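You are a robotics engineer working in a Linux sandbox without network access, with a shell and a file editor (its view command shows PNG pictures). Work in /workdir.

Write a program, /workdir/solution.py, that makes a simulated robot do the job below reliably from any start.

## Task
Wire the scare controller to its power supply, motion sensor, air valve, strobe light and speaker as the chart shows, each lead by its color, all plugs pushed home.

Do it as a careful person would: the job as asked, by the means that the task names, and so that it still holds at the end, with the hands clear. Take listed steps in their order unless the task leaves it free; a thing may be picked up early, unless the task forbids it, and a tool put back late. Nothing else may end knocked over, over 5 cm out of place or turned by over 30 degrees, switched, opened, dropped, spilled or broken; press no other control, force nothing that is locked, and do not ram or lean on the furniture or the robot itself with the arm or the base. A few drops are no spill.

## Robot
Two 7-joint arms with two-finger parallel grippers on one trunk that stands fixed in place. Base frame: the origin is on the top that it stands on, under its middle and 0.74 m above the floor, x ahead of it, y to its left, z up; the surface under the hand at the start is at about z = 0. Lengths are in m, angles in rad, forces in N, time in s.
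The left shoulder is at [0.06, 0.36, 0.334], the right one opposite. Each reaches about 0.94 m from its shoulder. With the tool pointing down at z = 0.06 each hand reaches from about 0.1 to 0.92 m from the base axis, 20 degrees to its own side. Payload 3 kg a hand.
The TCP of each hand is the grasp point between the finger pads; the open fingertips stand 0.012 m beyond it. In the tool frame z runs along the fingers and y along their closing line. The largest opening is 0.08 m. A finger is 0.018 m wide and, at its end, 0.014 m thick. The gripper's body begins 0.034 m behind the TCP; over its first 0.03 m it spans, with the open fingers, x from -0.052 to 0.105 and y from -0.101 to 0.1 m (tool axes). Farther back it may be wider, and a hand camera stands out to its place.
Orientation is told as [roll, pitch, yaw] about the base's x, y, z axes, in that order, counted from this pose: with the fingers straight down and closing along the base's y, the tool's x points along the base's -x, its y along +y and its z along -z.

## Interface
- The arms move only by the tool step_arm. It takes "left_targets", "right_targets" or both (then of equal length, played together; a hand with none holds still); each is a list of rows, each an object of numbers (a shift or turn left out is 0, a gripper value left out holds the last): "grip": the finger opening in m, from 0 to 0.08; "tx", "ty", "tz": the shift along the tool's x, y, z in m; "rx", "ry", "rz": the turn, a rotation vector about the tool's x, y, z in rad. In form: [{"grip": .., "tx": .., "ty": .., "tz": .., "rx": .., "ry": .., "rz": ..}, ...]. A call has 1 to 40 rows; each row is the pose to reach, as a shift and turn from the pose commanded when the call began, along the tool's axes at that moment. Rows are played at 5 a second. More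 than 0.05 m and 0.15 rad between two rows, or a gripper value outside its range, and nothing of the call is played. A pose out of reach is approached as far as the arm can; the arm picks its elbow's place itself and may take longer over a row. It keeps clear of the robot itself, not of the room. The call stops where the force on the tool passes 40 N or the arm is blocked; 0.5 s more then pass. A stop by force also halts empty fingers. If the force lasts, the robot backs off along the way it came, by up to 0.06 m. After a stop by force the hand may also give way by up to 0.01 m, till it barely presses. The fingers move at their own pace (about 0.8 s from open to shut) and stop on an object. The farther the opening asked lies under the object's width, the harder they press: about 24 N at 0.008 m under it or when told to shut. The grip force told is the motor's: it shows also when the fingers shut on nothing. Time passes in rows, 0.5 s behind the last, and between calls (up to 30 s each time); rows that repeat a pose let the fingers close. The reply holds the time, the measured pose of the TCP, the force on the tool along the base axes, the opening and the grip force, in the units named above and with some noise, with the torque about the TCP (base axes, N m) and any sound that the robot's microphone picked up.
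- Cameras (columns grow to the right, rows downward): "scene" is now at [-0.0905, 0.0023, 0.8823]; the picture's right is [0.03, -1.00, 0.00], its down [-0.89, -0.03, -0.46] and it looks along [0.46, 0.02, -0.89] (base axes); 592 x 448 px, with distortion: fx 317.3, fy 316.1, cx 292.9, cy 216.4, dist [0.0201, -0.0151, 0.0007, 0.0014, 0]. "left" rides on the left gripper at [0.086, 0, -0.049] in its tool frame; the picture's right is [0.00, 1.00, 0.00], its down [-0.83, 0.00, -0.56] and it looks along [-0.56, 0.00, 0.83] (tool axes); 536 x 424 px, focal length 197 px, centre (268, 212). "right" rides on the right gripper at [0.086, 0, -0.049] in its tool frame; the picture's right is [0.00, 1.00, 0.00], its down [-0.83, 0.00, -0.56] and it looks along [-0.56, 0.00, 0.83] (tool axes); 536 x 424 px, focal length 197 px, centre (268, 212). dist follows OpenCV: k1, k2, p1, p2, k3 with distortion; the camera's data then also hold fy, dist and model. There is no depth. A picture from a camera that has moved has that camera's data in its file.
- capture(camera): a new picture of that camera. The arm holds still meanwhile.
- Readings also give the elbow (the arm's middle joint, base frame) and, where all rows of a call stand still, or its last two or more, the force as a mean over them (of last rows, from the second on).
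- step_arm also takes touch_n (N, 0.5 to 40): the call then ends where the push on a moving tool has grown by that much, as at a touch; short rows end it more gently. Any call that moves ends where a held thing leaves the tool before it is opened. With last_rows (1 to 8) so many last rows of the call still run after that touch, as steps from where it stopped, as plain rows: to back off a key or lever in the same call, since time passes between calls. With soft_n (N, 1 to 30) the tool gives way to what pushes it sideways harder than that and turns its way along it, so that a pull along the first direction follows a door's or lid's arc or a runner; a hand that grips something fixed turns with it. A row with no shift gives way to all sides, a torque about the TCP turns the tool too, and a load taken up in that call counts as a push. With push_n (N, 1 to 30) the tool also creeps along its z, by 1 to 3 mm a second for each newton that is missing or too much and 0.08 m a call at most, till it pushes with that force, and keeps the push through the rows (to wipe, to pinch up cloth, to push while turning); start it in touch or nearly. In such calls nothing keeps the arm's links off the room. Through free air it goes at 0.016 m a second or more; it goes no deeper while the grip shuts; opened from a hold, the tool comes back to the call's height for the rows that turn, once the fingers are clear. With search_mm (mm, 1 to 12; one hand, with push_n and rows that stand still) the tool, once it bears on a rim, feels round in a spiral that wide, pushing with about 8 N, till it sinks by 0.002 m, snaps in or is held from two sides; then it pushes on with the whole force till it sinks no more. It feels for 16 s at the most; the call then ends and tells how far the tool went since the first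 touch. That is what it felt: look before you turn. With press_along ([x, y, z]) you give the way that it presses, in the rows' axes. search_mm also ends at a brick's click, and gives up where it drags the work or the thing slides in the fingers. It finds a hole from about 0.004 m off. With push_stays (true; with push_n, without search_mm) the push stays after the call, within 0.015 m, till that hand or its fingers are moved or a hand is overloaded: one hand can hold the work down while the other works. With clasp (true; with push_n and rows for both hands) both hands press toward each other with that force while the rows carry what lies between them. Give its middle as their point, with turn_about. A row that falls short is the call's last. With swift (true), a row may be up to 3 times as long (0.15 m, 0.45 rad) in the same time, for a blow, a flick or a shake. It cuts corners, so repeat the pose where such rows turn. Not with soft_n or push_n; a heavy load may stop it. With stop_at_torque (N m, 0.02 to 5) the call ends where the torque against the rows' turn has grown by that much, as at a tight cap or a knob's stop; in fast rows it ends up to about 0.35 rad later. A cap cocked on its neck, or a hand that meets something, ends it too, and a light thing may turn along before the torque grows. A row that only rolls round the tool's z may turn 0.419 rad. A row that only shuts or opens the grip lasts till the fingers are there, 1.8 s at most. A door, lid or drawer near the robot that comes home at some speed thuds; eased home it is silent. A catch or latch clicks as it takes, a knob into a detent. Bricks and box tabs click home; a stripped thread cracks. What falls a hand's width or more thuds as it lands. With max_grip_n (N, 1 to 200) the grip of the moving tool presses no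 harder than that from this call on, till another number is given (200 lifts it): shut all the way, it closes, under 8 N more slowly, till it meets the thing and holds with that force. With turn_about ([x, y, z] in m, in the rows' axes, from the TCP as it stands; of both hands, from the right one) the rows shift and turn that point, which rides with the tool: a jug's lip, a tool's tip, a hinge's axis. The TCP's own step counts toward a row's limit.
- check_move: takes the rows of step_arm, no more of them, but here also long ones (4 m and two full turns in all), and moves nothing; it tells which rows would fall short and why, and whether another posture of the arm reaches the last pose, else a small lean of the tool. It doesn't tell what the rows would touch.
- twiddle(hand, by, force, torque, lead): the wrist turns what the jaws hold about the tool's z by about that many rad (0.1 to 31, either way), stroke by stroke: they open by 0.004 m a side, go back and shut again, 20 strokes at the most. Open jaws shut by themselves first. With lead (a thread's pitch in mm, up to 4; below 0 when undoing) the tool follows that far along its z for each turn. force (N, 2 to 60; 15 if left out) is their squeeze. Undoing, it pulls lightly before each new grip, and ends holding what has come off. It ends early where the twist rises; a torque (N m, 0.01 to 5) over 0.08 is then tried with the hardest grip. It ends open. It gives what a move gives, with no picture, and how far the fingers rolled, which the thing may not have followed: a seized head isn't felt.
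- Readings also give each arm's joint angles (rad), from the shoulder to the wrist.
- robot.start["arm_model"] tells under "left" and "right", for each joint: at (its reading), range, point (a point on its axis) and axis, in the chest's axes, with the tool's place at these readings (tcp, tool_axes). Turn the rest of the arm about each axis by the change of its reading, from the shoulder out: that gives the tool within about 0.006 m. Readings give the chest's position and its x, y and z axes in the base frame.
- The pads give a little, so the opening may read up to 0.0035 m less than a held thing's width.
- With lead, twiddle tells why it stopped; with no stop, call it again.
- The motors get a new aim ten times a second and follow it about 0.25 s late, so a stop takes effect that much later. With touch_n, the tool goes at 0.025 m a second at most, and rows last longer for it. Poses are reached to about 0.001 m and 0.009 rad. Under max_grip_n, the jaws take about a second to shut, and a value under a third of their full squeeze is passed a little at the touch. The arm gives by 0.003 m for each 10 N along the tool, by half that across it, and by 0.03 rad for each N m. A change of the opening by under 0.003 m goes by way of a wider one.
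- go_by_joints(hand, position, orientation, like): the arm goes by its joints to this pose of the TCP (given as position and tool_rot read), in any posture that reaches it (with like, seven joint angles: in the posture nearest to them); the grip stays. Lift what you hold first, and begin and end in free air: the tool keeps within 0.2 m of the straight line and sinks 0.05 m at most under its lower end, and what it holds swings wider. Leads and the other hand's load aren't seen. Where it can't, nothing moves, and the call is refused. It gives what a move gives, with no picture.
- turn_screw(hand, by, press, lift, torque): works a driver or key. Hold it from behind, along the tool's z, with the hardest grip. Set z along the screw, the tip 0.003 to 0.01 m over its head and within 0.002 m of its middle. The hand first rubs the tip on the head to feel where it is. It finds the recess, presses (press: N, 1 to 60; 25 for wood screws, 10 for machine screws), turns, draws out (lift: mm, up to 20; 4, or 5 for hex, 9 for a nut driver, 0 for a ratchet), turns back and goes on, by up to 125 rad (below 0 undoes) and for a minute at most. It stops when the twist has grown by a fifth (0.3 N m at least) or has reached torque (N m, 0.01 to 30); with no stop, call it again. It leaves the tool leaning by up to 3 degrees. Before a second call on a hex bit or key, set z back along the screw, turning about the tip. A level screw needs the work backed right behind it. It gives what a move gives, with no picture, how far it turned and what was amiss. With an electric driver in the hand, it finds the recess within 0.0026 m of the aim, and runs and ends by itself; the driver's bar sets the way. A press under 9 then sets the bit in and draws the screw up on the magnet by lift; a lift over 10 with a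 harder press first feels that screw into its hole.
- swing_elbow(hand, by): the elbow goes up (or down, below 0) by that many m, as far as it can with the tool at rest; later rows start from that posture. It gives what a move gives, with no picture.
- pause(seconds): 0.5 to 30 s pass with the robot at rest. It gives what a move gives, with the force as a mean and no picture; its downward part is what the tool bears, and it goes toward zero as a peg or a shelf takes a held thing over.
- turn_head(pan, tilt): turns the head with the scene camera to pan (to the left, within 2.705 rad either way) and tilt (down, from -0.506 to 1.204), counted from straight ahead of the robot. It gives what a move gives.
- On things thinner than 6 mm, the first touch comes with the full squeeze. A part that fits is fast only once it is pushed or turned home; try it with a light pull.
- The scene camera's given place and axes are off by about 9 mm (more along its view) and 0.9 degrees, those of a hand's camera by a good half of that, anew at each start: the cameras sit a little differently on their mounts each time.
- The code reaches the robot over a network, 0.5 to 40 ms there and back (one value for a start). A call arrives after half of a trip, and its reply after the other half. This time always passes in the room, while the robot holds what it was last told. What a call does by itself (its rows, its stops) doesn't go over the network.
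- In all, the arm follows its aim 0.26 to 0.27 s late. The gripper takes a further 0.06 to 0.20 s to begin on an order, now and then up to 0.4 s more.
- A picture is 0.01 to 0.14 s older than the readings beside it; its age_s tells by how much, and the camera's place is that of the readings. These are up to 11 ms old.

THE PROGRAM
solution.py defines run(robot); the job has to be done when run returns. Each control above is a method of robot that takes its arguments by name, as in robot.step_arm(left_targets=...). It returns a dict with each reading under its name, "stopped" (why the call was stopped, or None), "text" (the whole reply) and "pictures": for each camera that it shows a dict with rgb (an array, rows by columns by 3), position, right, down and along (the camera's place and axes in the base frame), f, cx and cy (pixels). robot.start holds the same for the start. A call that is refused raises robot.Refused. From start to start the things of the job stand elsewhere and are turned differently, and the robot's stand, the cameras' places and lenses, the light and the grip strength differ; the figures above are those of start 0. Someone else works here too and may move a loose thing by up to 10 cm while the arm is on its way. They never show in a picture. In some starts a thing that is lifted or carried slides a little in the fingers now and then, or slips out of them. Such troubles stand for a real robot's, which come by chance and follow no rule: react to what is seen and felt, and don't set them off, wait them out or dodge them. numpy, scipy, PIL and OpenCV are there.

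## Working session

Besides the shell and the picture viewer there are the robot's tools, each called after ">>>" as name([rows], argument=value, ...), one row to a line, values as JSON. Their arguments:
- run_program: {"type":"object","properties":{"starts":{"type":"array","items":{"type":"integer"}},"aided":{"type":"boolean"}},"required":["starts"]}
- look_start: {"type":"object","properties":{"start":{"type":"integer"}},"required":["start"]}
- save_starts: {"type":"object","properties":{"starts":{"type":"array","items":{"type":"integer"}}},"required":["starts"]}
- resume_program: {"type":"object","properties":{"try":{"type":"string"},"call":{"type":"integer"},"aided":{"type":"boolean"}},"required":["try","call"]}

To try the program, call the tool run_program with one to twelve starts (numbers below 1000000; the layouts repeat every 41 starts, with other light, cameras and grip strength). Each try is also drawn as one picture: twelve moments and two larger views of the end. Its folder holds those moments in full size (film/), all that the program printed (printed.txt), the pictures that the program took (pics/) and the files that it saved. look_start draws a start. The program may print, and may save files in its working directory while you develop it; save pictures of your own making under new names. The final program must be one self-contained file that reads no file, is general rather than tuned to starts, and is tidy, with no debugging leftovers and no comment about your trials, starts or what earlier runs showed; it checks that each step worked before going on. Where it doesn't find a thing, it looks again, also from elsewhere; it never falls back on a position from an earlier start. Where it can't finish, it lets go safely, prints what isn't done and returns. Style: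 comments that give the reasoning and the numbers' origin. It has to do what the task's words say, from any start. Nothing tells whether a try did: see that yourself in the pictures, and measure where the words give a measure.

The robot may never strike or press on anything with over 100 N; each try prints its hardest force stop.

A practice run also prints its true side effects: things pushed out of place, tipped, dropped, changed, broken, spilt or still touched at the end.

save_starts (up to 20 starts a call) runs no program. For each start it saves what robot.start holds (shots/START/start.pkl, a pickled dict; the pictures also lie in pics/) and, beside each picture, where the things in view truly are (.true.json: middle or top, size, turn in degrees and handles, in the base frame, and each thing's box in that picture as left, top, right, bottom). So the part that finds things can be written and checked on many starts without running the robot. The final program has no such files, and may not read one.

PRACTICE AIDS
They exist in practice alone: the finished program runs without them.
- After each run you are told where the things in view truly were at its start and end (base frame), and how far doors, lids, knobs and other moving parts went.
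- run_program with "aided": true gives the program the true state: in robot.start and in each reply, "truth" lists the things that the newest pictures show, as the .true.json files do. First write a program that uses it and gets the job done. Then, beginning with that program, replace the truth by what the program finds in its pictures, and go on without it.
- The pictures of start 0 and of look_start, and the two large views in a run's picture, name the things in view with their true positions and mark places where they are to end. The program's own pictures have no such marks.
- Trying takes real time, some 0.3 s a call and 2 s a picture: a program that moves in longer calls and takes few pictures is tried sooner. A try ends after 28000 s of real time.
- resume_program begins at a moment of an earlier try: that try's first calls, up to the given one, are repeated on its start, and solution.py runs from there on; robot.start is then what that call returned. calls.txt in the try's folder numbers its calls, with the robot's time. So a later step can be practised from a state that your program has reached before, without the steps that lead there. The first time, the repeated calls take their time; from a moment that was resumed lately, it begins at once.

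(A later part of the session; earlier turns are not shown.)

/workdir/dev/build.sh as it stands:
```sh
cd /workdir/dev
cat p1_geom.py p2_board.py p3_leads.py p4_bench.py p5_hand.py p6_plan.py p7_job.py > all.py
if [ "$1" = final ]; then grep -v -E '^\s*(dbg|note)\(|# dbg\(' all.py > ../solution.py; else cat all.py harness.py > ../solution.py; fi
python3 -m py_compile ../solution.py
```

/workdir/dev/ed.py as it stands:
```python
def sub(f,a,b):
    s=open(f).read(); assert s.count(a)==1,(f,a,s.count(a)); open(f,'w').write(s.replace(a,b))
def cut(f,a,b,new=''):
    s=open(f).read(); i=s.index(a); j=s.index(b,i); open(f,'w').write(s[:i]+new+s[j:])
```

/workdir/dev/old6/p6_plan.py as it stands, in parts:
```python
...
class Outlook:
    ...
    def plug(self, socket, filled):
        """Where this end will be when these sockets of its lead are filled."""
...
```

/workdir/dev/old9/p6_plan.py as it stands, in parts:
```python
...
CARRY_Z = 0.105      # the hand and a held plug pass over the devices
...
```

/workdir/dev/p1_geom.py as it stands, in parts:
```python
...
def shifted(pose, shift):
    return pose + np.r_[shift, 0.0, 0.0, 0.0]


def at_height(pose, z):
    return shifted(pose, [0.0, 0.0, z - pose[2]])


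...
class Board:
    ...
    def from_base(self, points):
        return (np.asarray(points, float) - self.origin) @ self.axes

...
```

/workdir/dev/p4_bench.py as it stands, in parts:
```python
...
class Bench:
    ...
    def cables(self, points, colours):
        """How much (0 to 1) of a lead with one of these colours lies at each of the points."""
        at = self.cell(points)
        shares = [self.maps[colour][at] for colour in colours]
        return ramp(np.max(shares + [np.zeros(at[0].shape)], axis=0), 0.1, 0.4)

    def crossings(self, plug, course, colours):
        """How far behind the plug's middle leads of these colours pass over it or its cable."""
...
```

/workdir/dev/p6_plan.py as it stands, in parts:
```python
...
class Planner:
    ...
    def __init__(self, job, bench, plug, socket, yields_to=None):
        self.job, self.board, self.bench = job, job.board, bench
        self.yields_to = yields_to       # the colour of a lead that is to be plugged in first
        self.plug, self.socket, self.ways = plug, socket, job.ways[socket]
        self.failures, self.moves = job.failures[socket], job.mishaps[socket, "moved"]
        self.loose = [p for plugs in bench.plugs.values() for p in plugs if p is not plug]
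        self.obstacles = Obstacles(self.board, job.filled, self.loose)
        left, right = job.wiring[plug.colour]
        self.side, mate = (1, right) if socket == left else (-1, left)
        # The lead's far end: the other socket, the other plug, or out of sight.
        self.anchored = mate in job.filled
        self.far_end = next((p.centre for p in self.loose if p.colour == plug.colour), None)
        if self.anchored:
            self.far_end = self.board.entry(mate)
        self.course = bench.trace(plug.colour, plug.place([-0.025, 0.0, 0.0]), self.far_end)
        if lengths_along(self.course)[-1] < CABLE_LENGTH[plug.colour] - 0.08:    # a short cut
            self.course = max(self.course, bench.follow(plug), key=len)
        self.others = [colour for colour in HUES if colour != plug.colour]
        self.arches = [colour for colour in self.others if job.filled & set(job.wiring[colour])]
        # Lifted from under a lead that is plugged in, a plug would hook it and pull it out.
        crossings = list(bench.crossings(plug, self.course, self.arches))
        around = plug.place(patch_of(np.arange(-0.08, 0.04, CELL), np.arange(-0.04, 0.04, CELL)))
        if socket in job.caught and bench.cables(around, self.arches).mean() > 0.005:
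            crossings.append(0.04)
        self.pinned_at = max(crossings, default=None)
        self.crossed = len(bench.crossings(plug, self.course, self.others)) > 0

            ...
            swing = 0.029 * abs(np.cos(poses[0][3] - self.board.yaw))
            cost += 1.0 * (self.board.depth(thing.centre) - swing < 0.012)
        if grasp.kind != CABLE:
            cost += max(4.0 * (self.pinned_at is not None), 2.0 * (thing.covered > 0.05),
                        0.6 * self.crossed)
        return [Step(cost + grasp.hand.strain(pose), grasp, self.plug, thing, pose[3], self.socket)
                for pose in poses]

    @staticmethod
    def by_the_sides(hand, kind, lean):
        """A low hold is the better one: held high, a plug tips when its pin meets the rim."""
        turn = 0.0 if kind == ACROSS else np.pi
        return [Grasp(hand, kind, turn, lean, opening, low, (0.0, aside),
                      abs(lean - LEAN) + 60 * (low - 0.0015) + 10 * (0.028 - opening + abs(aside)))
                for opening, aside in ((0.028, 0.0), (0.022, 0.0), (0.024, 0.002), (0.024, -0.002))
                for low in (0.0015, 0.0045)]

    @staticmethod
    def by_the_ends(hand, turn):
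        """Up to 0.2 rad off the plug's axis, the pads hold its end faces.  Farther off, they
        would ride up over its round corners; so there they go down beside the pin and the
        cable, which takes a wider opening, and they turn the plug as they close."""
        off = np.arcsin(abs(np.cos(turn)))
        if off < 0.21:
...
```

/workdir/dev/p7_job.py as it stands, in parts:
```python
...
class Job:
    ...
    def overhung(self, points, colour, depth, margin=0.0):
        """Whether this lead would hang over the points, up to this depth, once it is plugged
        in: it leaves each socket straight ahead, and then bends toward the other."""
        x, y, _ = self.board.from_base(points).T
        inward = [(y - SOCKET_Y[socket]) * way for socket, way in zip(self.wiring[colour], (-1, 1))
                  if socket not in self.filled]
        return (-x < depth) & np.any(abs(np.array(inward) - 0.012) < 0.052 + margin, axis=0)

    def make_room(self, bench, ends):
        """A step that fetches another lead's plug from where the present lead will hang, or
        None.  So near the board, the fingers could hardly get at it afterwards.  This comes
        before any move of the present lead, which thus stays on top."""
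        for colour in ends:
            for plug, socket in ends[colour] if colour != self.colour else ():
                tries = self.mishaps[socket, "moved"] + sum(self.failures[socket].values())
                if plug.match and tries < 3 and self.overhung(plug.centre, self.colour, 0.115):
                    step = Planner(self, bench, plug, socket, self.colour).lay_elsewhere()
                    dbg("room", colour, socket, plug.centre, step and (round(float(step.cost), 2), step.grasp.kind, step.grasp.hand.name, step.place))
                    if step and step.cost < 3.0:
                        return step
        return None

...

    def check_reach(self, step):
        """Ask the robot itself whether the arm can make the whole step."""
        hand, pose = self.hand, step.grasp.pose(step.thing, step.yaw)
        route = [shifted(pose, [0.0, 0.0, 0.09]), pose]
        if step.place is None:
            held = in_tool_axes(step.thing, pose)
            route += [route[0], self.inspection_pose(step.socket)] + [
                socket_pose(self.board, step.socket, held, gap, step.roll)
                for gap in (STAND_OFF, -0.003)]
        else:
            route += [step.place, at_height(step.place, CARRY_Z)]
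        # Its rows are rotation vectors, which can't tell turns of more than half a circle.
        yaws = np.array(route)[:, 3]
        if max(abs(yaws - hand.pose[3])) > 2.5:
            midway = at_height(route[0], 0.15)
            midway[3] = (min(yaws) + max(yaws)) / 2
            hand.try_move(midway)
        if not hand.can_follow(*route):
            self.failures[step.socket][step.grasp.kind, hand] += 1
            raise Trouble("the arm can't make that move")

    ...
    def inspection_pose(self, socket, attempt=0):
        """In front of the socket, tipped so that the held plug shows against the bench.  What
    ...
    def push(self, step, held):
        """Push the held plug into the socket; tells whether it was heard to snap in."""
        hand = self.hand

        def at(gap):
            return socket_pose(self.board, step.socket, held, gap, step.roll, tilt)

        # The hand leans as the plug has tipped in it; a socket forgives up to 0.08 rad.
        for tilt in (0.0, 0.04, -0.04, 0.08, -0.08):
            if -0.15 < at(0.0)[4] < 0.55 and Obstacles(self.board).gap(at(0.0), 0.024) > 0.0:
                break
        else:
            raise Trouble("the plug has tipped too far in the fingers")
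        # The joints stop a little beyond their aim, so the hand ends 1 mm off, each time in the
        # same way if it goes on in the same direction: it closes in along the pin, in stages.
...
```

```bash
cd /workdir/dev; mkdir -p old14; cp p*.py old14/; python3 - <<'E'
from ed import *
sub('p6_plan.py','''        if socket in job.caught and bench.cables(around, self.arches).mean() > 0.005:
            crossings.append(0.04)
''','''        held_down = socket in job.caught or plug.covered > 0.1       # also by one that runs along
        if held_down and bench.cables(around, self.arches).mean() > 0.005:
            crossings.append(0.04)
''')
sub('p7_job.py','''        None.  So near the board, the fingers could hardly get at it afterwards.  This comes
        before any move of the present lead, which thus stays on top."""
''','''        None.  So near the board, the fingers could hardly get at it afterwards, least of all
        before the controller, which five leads leave side by side.  This comes before any move
        of the present lead, which thus stays on top."""
''')
sub('p7_job.py','''                if plug.match and tries < 3 and self.overhung(plug.centre, self.colour, 0.115):
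''','''                depth = 0.15 if abs(self.board.from_base(plug.centre)[1]) < 0.11 else 0.115
                if plug.match and tries < 3 and self.overhung(plug.centre, self.colour, depth):
''')
sub('p7_job.py','''            route += [route[0], self.inspection_pose(step.socket)] + [
''','''            route += [*self.way_up(step, pose), self.inspection_pose(step.socket)] + [
''')
sub('p7_job.py','''        hand = self.hand
        # Drawing back along the cable while lifting keeps it slack.
        route = [shifted(hand.pose, [0.0, 0.0, 0.02]),
                 at_height(shifted(hand.pose, -0.015 * step.thing.axes[:, 0]), CARRY_Z)]
        for attempt''','''        hand, route = self.hand, self.way_up(step, self.hand.pose)
        for attempt''')
sub('p7_job.py','''    def check_reach(self, step):
''','''    @staticmethod
    def way_up(step, pose):
        """Drawing back along the cable while lifting the plug keeps it slack."""
        return [shifted(pose, [0.0, 0.0, 0.02]),
                at_height(shifted(pose, -0.015 * step.thing.axes[:, 0]), CARRY_Z)]

    def check_reach(self, step):
''')
E
bash build.sh; sed -n 75,180p p1_geom.py; cat p2_board.py p3_leads.py
```

```text
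def wrap(angle):
    return (angle + np.pi) % (2 * np.pi) - np.pi


def box_corners(box):
    return np.array([[x, y, z] for x in box[0] for y in box[1] for z in box[2]])


def patch_of(xs, ys, z=0.0):
    """A level grid of points."""
    return np.stack(np.meshgrid(xs, ys, [z], indexing="ij"), axis=-1)[:, :, 0]


class Board:
    """The place of the device board in the base frame."""

    def __init__(self, x, y, yaw):
        self.origin = np.array([x, y, 0.0])
        self.yaw = yaw
        self.axes = turn_z(yaw)

    def to_base(self, points):
        return np.asarray(points, float) @ self.axes.T + self.origin

    def from_base(self, points):
        return (np.asarray(points, float) - self.origin) @ self.axes

    def socket(self, index):
        return self.to_base(SOCKETS[index])

    def entry(self, index):
        """Where the cable leaves a plug that sits in this socket."""
        return self.to_base(SOCKETS[index] - [0.04, 0.0, 0.0])

    def depth(self, points):
        """How far the points lie in front of the devices."""
        return -self.from_base(points)[..., 0]


class View:
    """One picture with its camera; mount is a correction (shift, turn) in camera axes."""

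    def __init__(self, picture, mount=np.zeros(6)):
        self.picture = picture
        self.rgb = picture["rgb"]
        axes = np.stack([picture[k] for k in ("right", "down", "along")], axis=1)
        self.position = picture["position"] + axes @ mount[:3]
        self.axes = axes @ Rotation.from_rotvec(mount[3:]).as_matrix()
        self.focal = np.array([picture["f"], picture.get("fy", picture["f"])])
        self.centre = np.array([picture["cx"], picture["cy"]]) - 0.5
        self.dist = picture.get("dist")
        self.dark = np.zeros(self.rgb.shape[:2], np.uint8)   # where black can't be told
        self.blind = np.zeros_like(self.dark)                # where no loose lead can

    def shares(self):
        shares = colour_shares(self.rgb)
        shares["black"] *= 1 - self.dark
        return shares

    def mark(self, mask, corners):
        """Draw a convex thing into one of the masks."""
        pairs = np.array(list(itertools.combinations(corners, 2)))
        points = np.linspace(pairs[:, 0], pairs[:, 1], 30).reshape(-1, 3)
        points = points[(points - self.position) @ self.axes[:, 2] > 0.02]
        if len(points):
            cv2.fillConvexPoly(mask, cv2.convexHull(np.int32(self.project(points).round())), 1)

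    def trusted(self, pixels, colour):
        at = pixels[:, 1], pixels[:, 0]
        return (1.0 - self.blind[at]) * (1.0 - self.dark[at] * (colour == "black"))

    def slant(self, points):
        """The tangent of the angle between the vertical and the line of sight."""
        line = self.position - points
        return np.linalg.norm(line[..., :2], axis=-1) / line[..., 2]

    def project(self, points):
        local = (np.asarray(points, float) - self.position) @ self.axes
        flat = local[..., :2] / np.maximum(local[..., 2:], 1e-3)
        if self.dist is not None:
            k1, k2, p1, p2, k3 = self.dist
            x, y = flat[..., 0], flat[..., 1]
            r2 = np.minimum(x * x + y * y, 2.0)
            gain = 1 + r2 * (k1 + r2 * (k2 + r2 * k3))
            flat = np.stack([x * gain + 2 * p1 * x * y + p2 * (r2 + 2 * x * x),
                             y * gain + p1 * (r2 + 2 * y * y) + 2 * p2 * x * y], axis=-1)
        return flat * self.focal + self.centre

    def on_level(self, pixels, z):
        """Where the rays through these pixels meet the height z (distortion left out)."""
        flat = (np.asarray(pixels, float) - self.centre) / self.focal
        rays = np.concatenate([flat, np.ones_like(flat[..., :1])], axis=-1) @ self.axes.T
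        return self.position + rays * (z - self.position[2]) / np.minimum(rays[..., 2:], -1e-3)

    def sample(self, image, points, outside=0.0):
        """The image's values at a 2-D array of points in space."""
        pixels = np.clip(self.project(points), -1e4, 1e4).astype(np.float32)
        return cv2.remap(image, pixels[..., 0], pixels[..., 1], cv2.INTER_LINEAR,
                         borderMode=cv2.BORDER_CONSTANT, borderValue=(outside,) * 4)


# ---------------------------------------------------------------- finding the board
def is_orange(rgb):
    """The controller's paint, by colour ratios so that brightness doesn't matter."""
    red, green, blue = np.moveaxis(rgb.astype(np.float32) + 4, -1, 0)
    return (red > 1.65 * green) & (red < 4.0 * green) & (blue < 0.64 * green)


def rough_board(view):
    """The board from the controller's outline, or None.  The cameras' mounts are not exact, so
    this is off by up to 0.04 m from the head, and by 0.01 m from a hand close by."""
    mask = is_orange(view.rgb).astype(np.uint8)
    for operation in (cv2.MORPH_CLOSE, cv2.MORPH_OPEN):      # lettering out, thin things out
        mask = cv2.morphologyEx(mask, operation, np.ones((5, 5)))
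    count, labels, stats, centres = cv2.connectedComponentsWithStats(mask)
    if count < 2:
        return None
    largest = 1 + np.argmax(stats[1:, cv2.CC_STAT_AREA])
    mask = (labels == largest).astype(np.float32)

    def mismatch(place):
        drawn = np.zeros(mask.shape, np.uint8)
        corners = view.project(Board(*place).to_base(box_corners(CONTROLLER)))
        cv2.fillConvexPoly(drawn, cv2.convexHull(np.round(corners * 16).astype(np.int32)), 255,
                           cv2.LINE_AA, 4)
        return np.abs(drawn / 255 - mask).sum() / mask.sum()

    middle = view.on_level(centres[largest], np.mean(CONTROLLER[2]))
    guess = np.array([middle[0] - np.mean(CONTROLLER[0]), middle[1], 0.0])
    simplex = np.vstack([guess, guess + np.diag([0.01, 0.01, 0.05])])
    best = minimize(mismatch, guess, method="Nelder-Mead",
                    options=dict(initial_simplex=simplex, xatol=3e-4, fatol=1e-3))
    return Board(*best.x) if best.fun < 0.3 else None


def round_marks(view, board):
    """Centres (board y, z) of the socket-like marks on the devices' front faces.

    A socket is a dark disc with a metal ring.  The faces are drawn flat, and a place counts
    where the grey values within 11 mm depend on little else than the distance from it.
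    """
    cell = 0.0005
    z, y = np.meshgrid(np.arange(0.0, 0.085, cell), np.arange(-0.44, 0.34, cell), indexing="ij")
    points = board.to_base(np.stack([0 * y, y, z], axis=-1))
    face = view.sample(view.rgb.astype(np.float32).mean(axis=2), points)
    seen = view.sample(np.ones(view.rgb.shape[:2], np.float32), points)
    radius = np.hypot(*np.mgrid[-22:23, -22:23])
    whole = (radius <= 22).astype(np.float32)
    mean = cv2.filter2D(face, -1, whole / whole.sum())
    spread = cv2.filter2D(face * face, -1, whole / whole.sum()) - mean ** 2
    explained = np.zeros_like(face)
    for inner in np.arange(0, 22, 1.375):
        ring = ((radius >= inner) & (radius < inner + 1.375)).astype(np.float32)
        explained += (cv2.filter2D(face, -1, ring / ring.sum()) - mean) ** 2 * ring.sum()
    score = explained / whole.sum() / (spread + 4.0)         # 4: the variance of the grain
    score[cv2.erode(seen, whole.astype(np.uint8)) < 1] = 0
    marks = []
    for row, column in np.argwhere((score > 0.5) & (score == cv2.dilate(score, np.ones((21, 21))))):
        near = np.s_[max(row - 2, 0):row + 3, max(column - 2, 0):column + 3]
        weight = np.maximum(score[near] - 0.85 * score[row, column], 0)
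        marks.append([np.average(y[near], weights=weight), np.average(z[near], weights=weight)])
    return np.array(marks).reshape(-1, 2)


def sight_sockets(view, board, rough):
    """{socket: its pixel}.  With a rough board, the controller's row of five is searched for."""
    marks = round_marks(view, board)
    marks = marks[abs(marks[:, 1] - SOCKET_Z) < 0.025]       # higher up is a row of five lamps
    found = {}
    if rough:
        for first, last in itertools.permutations(marks, 2):
            if 0.13 < first[0] - last[0] < 0.23 and abs(first[1] - last[1]) < 0.015:
                gaps = np.linalg.norm(np.linspace(first, last, 5)[:, None] - marks, axis=2)
                if gaps.min(axis=1).max() < 0.003 and abs(first[0] + last[0]) < 0.08:
                    found = dict(zip(range(2, 7), marks[gaps.argmin(axis=1)]))
    elif len(marks):
        for socket, y in enumerate(SOCKET_Y):
            gaps = np.linalg.norm(marks - [y, SOCKET_Z], axis=1)
            if gaps.min() < 0.012:
                found[socket] = marks[gaps.argmin()]
    return {socket: view.project(board.to_base([0.0, *mark])) for socket, mark in found.items()}


def adjust(board, sightings):
    """The board and {hand: its camera's mount} that explain all (hand, picture, sockets) best."""
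    def misses(values):
        fitted, mounts = Board(*values[:3]), dict(zip(HANDS, values[3:].reshape(2, 6)))
        return np.concatenate([
            (View(picture, mounts[hand]).project(fitted.socket(list(sockets)))
             - list(sockets.values())).ravel() for hand, picture, sockets in sightings])

    # Pixels are good to about 0.4; a mount is off by some 6 mm and half a degree.
    spread = np.tile([0.006] * 3 + [0.01] * 3, 2)
    start = np.r_[board.origin[:2], board.yaw, np.zeros(12)]
    best = least_squares(lambda values: np.r_[misses(values) / 0.4, values[3:] / spread], start,
                         loss="soft_l1", f_scale=2.0, x_scale=0.01).x
    return Board(*best[:3]), dict(zip(HANDS, best[3:].reshape(2, 6)))


# ---------------------------------------------------------------- seeing the leads
# Hues are (log red/green, log blue/green), which light and shade leave alone.
HUES = {"yellow": (0.21, -1.30), "red": (1.03, -0.11), "green": (-0.66, -0.52),
        "blue": (-0.39, 0.56), "black": (0.02, 0.0)}
BENCH_HUE = np.array([0.10, -0.26], np.float32)


def hues(rgb):
    red, green, blue = np.log(np.moveaxis(rgb.astype(np.float32) + 4, -1, 0))
    return np.stack([red - green, blue - green], axis=-1)


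def ramp(values, low, high):
    return np.clip((values - low) / (high - low), 0, 1)


def colour_shares(rgb):
    """For each lead colour, a picture of how much each pixel belongs to it (0 to 1)."""
    hue = hues(cv2.GaussianBlur(rgb.astype(np.float32), (0, 0), 0.6))
    bench = np.linalg.norm(hue - BENCH_HUE, axis=2) < 0.12
    bench_hue = np.median(hue[bench], axis=0) if bench.sum() > 5000 else BENCH_HUE
    hue -= bench_hue
    strength = np.linalg.norm(hue, axis=2) + 1e-6
    shares = {}
    for colour, pure in HUES.items():
        pure = np.float32(pure) - bench_hue
        along = hue @ pure / np.linalg.norm(pure)
        if colour != "black":
            likeness = 0.91 if colour == "yellow" else 0.80  # orange lies close to yellow
            shares[colour] = (ramp(along / np.linalg.norm(pure), 0.17, 0.70)
                              * ramp(along / strength, likeness, likeness + 0.05))
            continue
        # Black is dark and grey: shadows keep the bench's hue, and stains are lighter.  A
        # far black cable is too thin to show its hue, so any thin dark line counts as well.
        grey = rgb.astype(np.float32).mean(axis=2) + 1
        lit = cv2.blur(grey * bench, (91, 91)) + 0.02 * np.percentile(grey, 70)
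        lit /= cv2.blur(bench.astype(np.float32), (91, 91)) + 0.02
        patch = ramp(along, 0.04, 0.15) * ramp(grey / lit, 0.85, 0.62)
        line = ramp(grey / cv2.morphologyEx(grey, cv2.MORPH_CLOSE, np.ones((7, 7))), 0.85, 0.65)
        tint = np.linalg.norm(hue - pure / 2, axis=2)
        coloured = cv2.dilate(ramp(tint, 0.28, 0.40), np.ones((5, 5)))
        # A glossy black plug mirrors the orange controller: the very dark may be tinted more.
        deep = ramp(grey / lit, 0.5, 0.38) * ramp(tint, 0.65, 0.5)
        shares[colour] = np.maximum(np.maximum(patch, line) * (1 - coloured), deep)
    return shares


def read_chart(view, board):
    """{colour: (left socket, right socket)} as the chart shows it, or None.

    The chart draws the devices side by side as they stand on the board, the controller in
    orange, with a plug of the lead's colour under every socket.
    """
    rgb = view.rgb
    mask = is_orange(rgb).astype(np.uint8)
    real = view.project(board.to_base(box_corners(CONTROLLER)))
    cv2.fillConvexPoly(mask, cv2.convexHull(np.int32(real)), 0)
    mask = cv2.morphologyEx(mask, cv2.MORPH_CLOSE, np.ones((7, 7)))
    mask = cv2.morphologyEx(mask, cv2.MORPH_OPEN, np.ones((15, 15)))
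    outlines = cv2.findContours(mask, cv2.RETR_EXTERNAL, cv2.CHAIN_APPROX_SIMPLE)[0]
    if not outlines:
        return None
    # The hand's camera hangs upside down: the box's lower edge has the lowest row numbers,
    # and its left end the higher column.
    corners = cv2.boxPoints(cv2.minAreaRect(max(outlines, key=cv2.contourArea)))
    corners = corners[np.argsort(corners[:, 1])]
    right, left = corners[:2][np.argsort(corners[:2, 0])]
    down = corners[:2].mean(axis=0) - corners[2:].mean(axis=0)
    steps = np.arange(-1.3, 2.7, 0.004)                      # in widths of the orange box
    for below in (0.14, 0.2, 0.28, 0.36):                    # in its heights
        line = (left + below * down + steps[:, None] * (right - left)).astype(np.float32)
        strip = cv2.remap(rgb, line[None, :, 0], line[None, :, 1], cv2.INTER_LINEAR,
                          borderMode=cv2.BORDER_REPLICATE)[0].astype(np.float32)
        ink = strip.min(axis=1) < 0.6 * np.median(strip.min(axis=1))
        runs = [run for run, in ndimage.find_objects(ndimage.label(ink)[0])
                if 3 < run.stop - run.start < 40]
        seen = [hues(np.median(strip[run], axis=0)) for run in runs]
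        colours = [min(HUES, key=lambda c: np.linalg.norm(hue - HUES[c])) for hue in seen]
        on_controller = [i for i, run in enumerate(runs) if 0 < steps[run].mean() < 1]
        if sorted(colours) == sorted(2 * list(HUES)) and on_controller == [2, 3, 4, 5, 6]:
            return {c: tuple(i for i in range(10) if colours[i] == c) for c in HUES}
    return None


def prism(rings, squareness):
    """Points round the plug's axis; rings are (place along the axis, half width)."""
    angle = np.linspace(0, 2 * np.pi, 16, endpoint=False)
    reach = (np.abs(np.cos(angle)) ** squareness + np.abs(np.sin(angle)) ** squareness)
    unit = np.stack([np.cos(angle), np.sin(angle)], axis=1) / reach[:, None] ** (1 / squareness)
    return np.array([[x, *(half * point)] for x, half in rings for point in unit])


# A plug's own frame: origin in the middle of its body, x toward the pin.
PLUG_HALF_LENGTH, PLUG_HALF_WIDTH = 0.015, 0.007
PLUG_BODY = prism([(0.015, 0.0064), (0.013, 0.007), (-0.008, 0.007), (-0.015, 0.0055)], 3.8)
PLUG_SLEEVE = prism([(-0.015, 0.0042), (-0.026, 0.0022)], 2.0)
LYING_CABLE = prism([(-0.022, 0.0035), (-0.045, 0.008)], 2.0)    # wherever it may bend to
HELD_CABLE = prism([(-0.022, 0.003), (-0.040, 0.003)], 2.0)      # seen end on, it hides more


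class Plug:
    def __init__(self, colour, centre, axes):
        self.colour, self.centre, self.axes = colour, np.asarray(centre, float), axes
        self.match = 0.0                 # how well its outline fits the pictures, up to 1
        self.covered = 0.0               # the share of its body that other leads hide

    @property
    def yaw(self):
        return np.arctan2(self.axes[1, 0], self.axes[0, 0])

    def place(self, points):
        return self.centre + np.asarray(points, float) @ self.axes.T

    def changed(self, change):
        """Shifted and turned by these six numbers, in its own frame."""
        turn = Rotation.from_rotvec(change[3:]).as_matrix()
        return Plug(self.colour, self.place(change[:3]), self.axes @ turn)


def depth_inside(corners, pixels):
    """How many pixels each of these lies inside the corners' convex outline."""
    outline = corners[cv2.convexHull(corners.astype(np.float32), returnPoints=False)[:, 0]]
    edges = np.roll(outline, -1, axis=0) - outline
    inward = edges[:, ::-1] * [-1, 1] / (np.linalg.norm(edges, axis=1, keepdims=True) + 1e-9)
    return (pixels @ inward.T - (outline * inward).sum(axis=1)).min(axis=1)


def plug_depth(view, plug, pixels):
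    return np.maximum(*(depth_inside(view.project(plug.place(part)), pixels)
                        for part in (PLUG_BODY, PLUG_SLEEVE)))


def pixels_round(view, plug, reach, held):
    """The pixels within reach of the plug, with their shares of its own and of other colours."""
    corners = view.project(plug.place(np.vstack([PLUG_BODY, PLUG_SLEEVE])))
    low = np.maximum(corners.min(axis=0) - reach, 0).astype(int)
    high = np.minimum(corners.max(axis=0) + reach + 1, view.rgb.shape[1::-1]).astype(int)
    pixels = np.mgrid[low[0]:max(high[0], low[0]), low[1]:max(high[1], low[1])].reshape(2, -1).T
    pixels = pixels[plug_depth(view, plug, pixels) > -reach]
    # The cable has the plug's colour, and would draw the outline along itself.
    cable = view.project(plug.place(HELD_CABLE if held else LYING_CABLE))
    pixels = pixels[depth_inside(cable, pixels) < -1.0]
    own = view.shares[plug.colour]
    if held:
        # A held plug's top is seen at a flat angle, and there it mirrors the bench.  It is 28
        # pixels wide: anything half as thin is its cable again, passing in the background.
        own = ramp(own, 0.1, 0.4)
        disc = cv2.getStructuringElement(cv2.MORPH_ELLIPSE, (15, 15))
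        thin = own - cv2.dilate(cv2.morphologyEx(own, cv2.MORPH_OPEN, disc), np.ones((3, 3)))
        pixels = pixels[thin[pixels[:, 1], pixels[:, 0]] < 0.3]
    at = pixels[:, 1], pixels[:, 0]
    others = [share[at] for colour, share in view.shares.items() if colour != plug.colour]
    return pixels, own[at], np.max(others, axis=0)


def fit_plug(views, guess, spread, held=False):
    """The plug near the guess whose outline fits its colour in the views best.

    spread tells how far each of the six numbers of Plug.changed is expected to be off.  A
    seventh number is fitted along: blur makes a colour spill over its edge by some 0.4 pixel.
    """
    spread = np.r_[spread, 0.4]
    free = spread > 0
    change = np.zeros(7)

    def misses(values, patches, blur):
        change[free] = values * spread[free]
        plug, spill = guess.changed(change[:6]), 0.15 + change[6]
        parts = [weight * (np.tanh((plug_depth(view, plug, pixels) + spill) / blur) / 2 + 0.5 - own)
                 for view, pixels, own, weight in patches]
        return np.concatenate(parts + [1.2 * values])

    values = np.zeros(free.sum())
    for reach, blur in ((12, 3.0), (5, 1.4), (3, 0.9)):      # first coarsely, then at the edge
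        patches = []
        for view in views:
            pixels, own, other = pixels_round(view, guess.changed(change[:6]), reach, held)
            weight = 1 - ramp(other - own, 0.2, 0.6)         # other leads may hide it
            patches.append((view, pixels, own, weight * view.trusted(pixels, guess.colour)))
        values = least_squares(misses, values, args=(patches, blur), ftol=1e-3, max_nfev=12).x
        change[free] = values * spread[free]
    plug = guess.changed(change[:6])
    matches = []
    for view in views:
        pixels, own, other = pixels_round(view, plug, 3, held)
        inside = plug_depth(view, plug, pixels) > 0
        weight = view.trusted(pixels, plug.colour) * (other - own < 0.4)
        matches.append(weight @ (own * inside) / (weight @ np.maximum(own, inside) + 9))
        core = depth_inside(view.project(plug.place(PLUG_BODY)), pixels) > 1.5
        plug.covered = max(plug.covered, (core & (other - own > 0.5)).sum() / (core.sum() + 1))
    plug.match = min(matches)
    # A plug goes in at any roll about its pin, so the roll is not kept.
    plug.axes = plug.changed([0, 0, 0, -np.arctan2(plug.axes[2, 1], plug.axes[2, 2]), 0, 0]).axes
    return plug
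```

```bash
cd /workdir/dev; bash build.sh final; cd ..; awk 'length>100' solution.py; grep -n -E 'dbg|note\(|truth|open\(|pickle' solution.py; python3 -m pyflakes solution.py 2>/dev/null; wc -l solution.py; diff <(cat dev/all.py) solution.py | grep '^<' | cut -c1-110
```

```text
1851 solution.py
<                     note("swing", round(self.elbow_out, 2))
<             note("hooked", self.pose[:3].round(2), pull)
<             note("cannot rise")
<             note("go_by_joints refused")
<                 dbg("sockets", list(sockets), self.board.origin, self.board.yaw, mounts[self.hand.name] * 10
<                 note("calibrating again")
<                     dbg("room", colour, socket, plug.centre, step and (round(float(step.cost), 2), step.gras
<             dbg("above", colour, above)
<                 plug, socket = planner.plug, planner.socket  # dbg(
<                 dbg("option", colour, socket, plug.centre, round(np.degrees(plug.yaw)), "m%.2f c%.2f" % (plu
<                 note("no top view")
<         dbg("aim", len(views), plug.centre, np.degrees([plug.yaw, np.arcsin(plug.axes[2, 0])]), "m%.2f c%.2f
<             note("high hold")
<             note("wedged", force)
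<             note("stepping over")
<         dbg("held", held.centre, np.degrees(tip), "prior", truth_near(guess), "seen", truth_near(plug), "m%.
<         dbg("pushed", (at(0)[:3] - hand.pose[:3]) * 1000, self.heard_snap())
<         dbg("searched", (at(0)[:3] - hand.pose[:3]) * 1000, self.heard_snap())
<         note("missed", ((at(0)[:3] - hand.pose[:3]) * 1000).round())
<             dbg("pressed", socket, (hand.pose - pose)[:3] * 1000, self.heard_snap())
<             if self.heard_snap(): note("reseated", socket)  # dbg(
<         else: note("absent", socket)  # dbg(
<         note("step", self.reading["clock"], step.thing.colour, step.socket, step.grasp.kind, step.grasp.hand
<         dbg(step.grasp, step.yaw, step.roll)
<         if doubtful: note("doubt", doubtful)  # dbg(
<                 note("no step")
<             if enough(self): return  # dbg(
```

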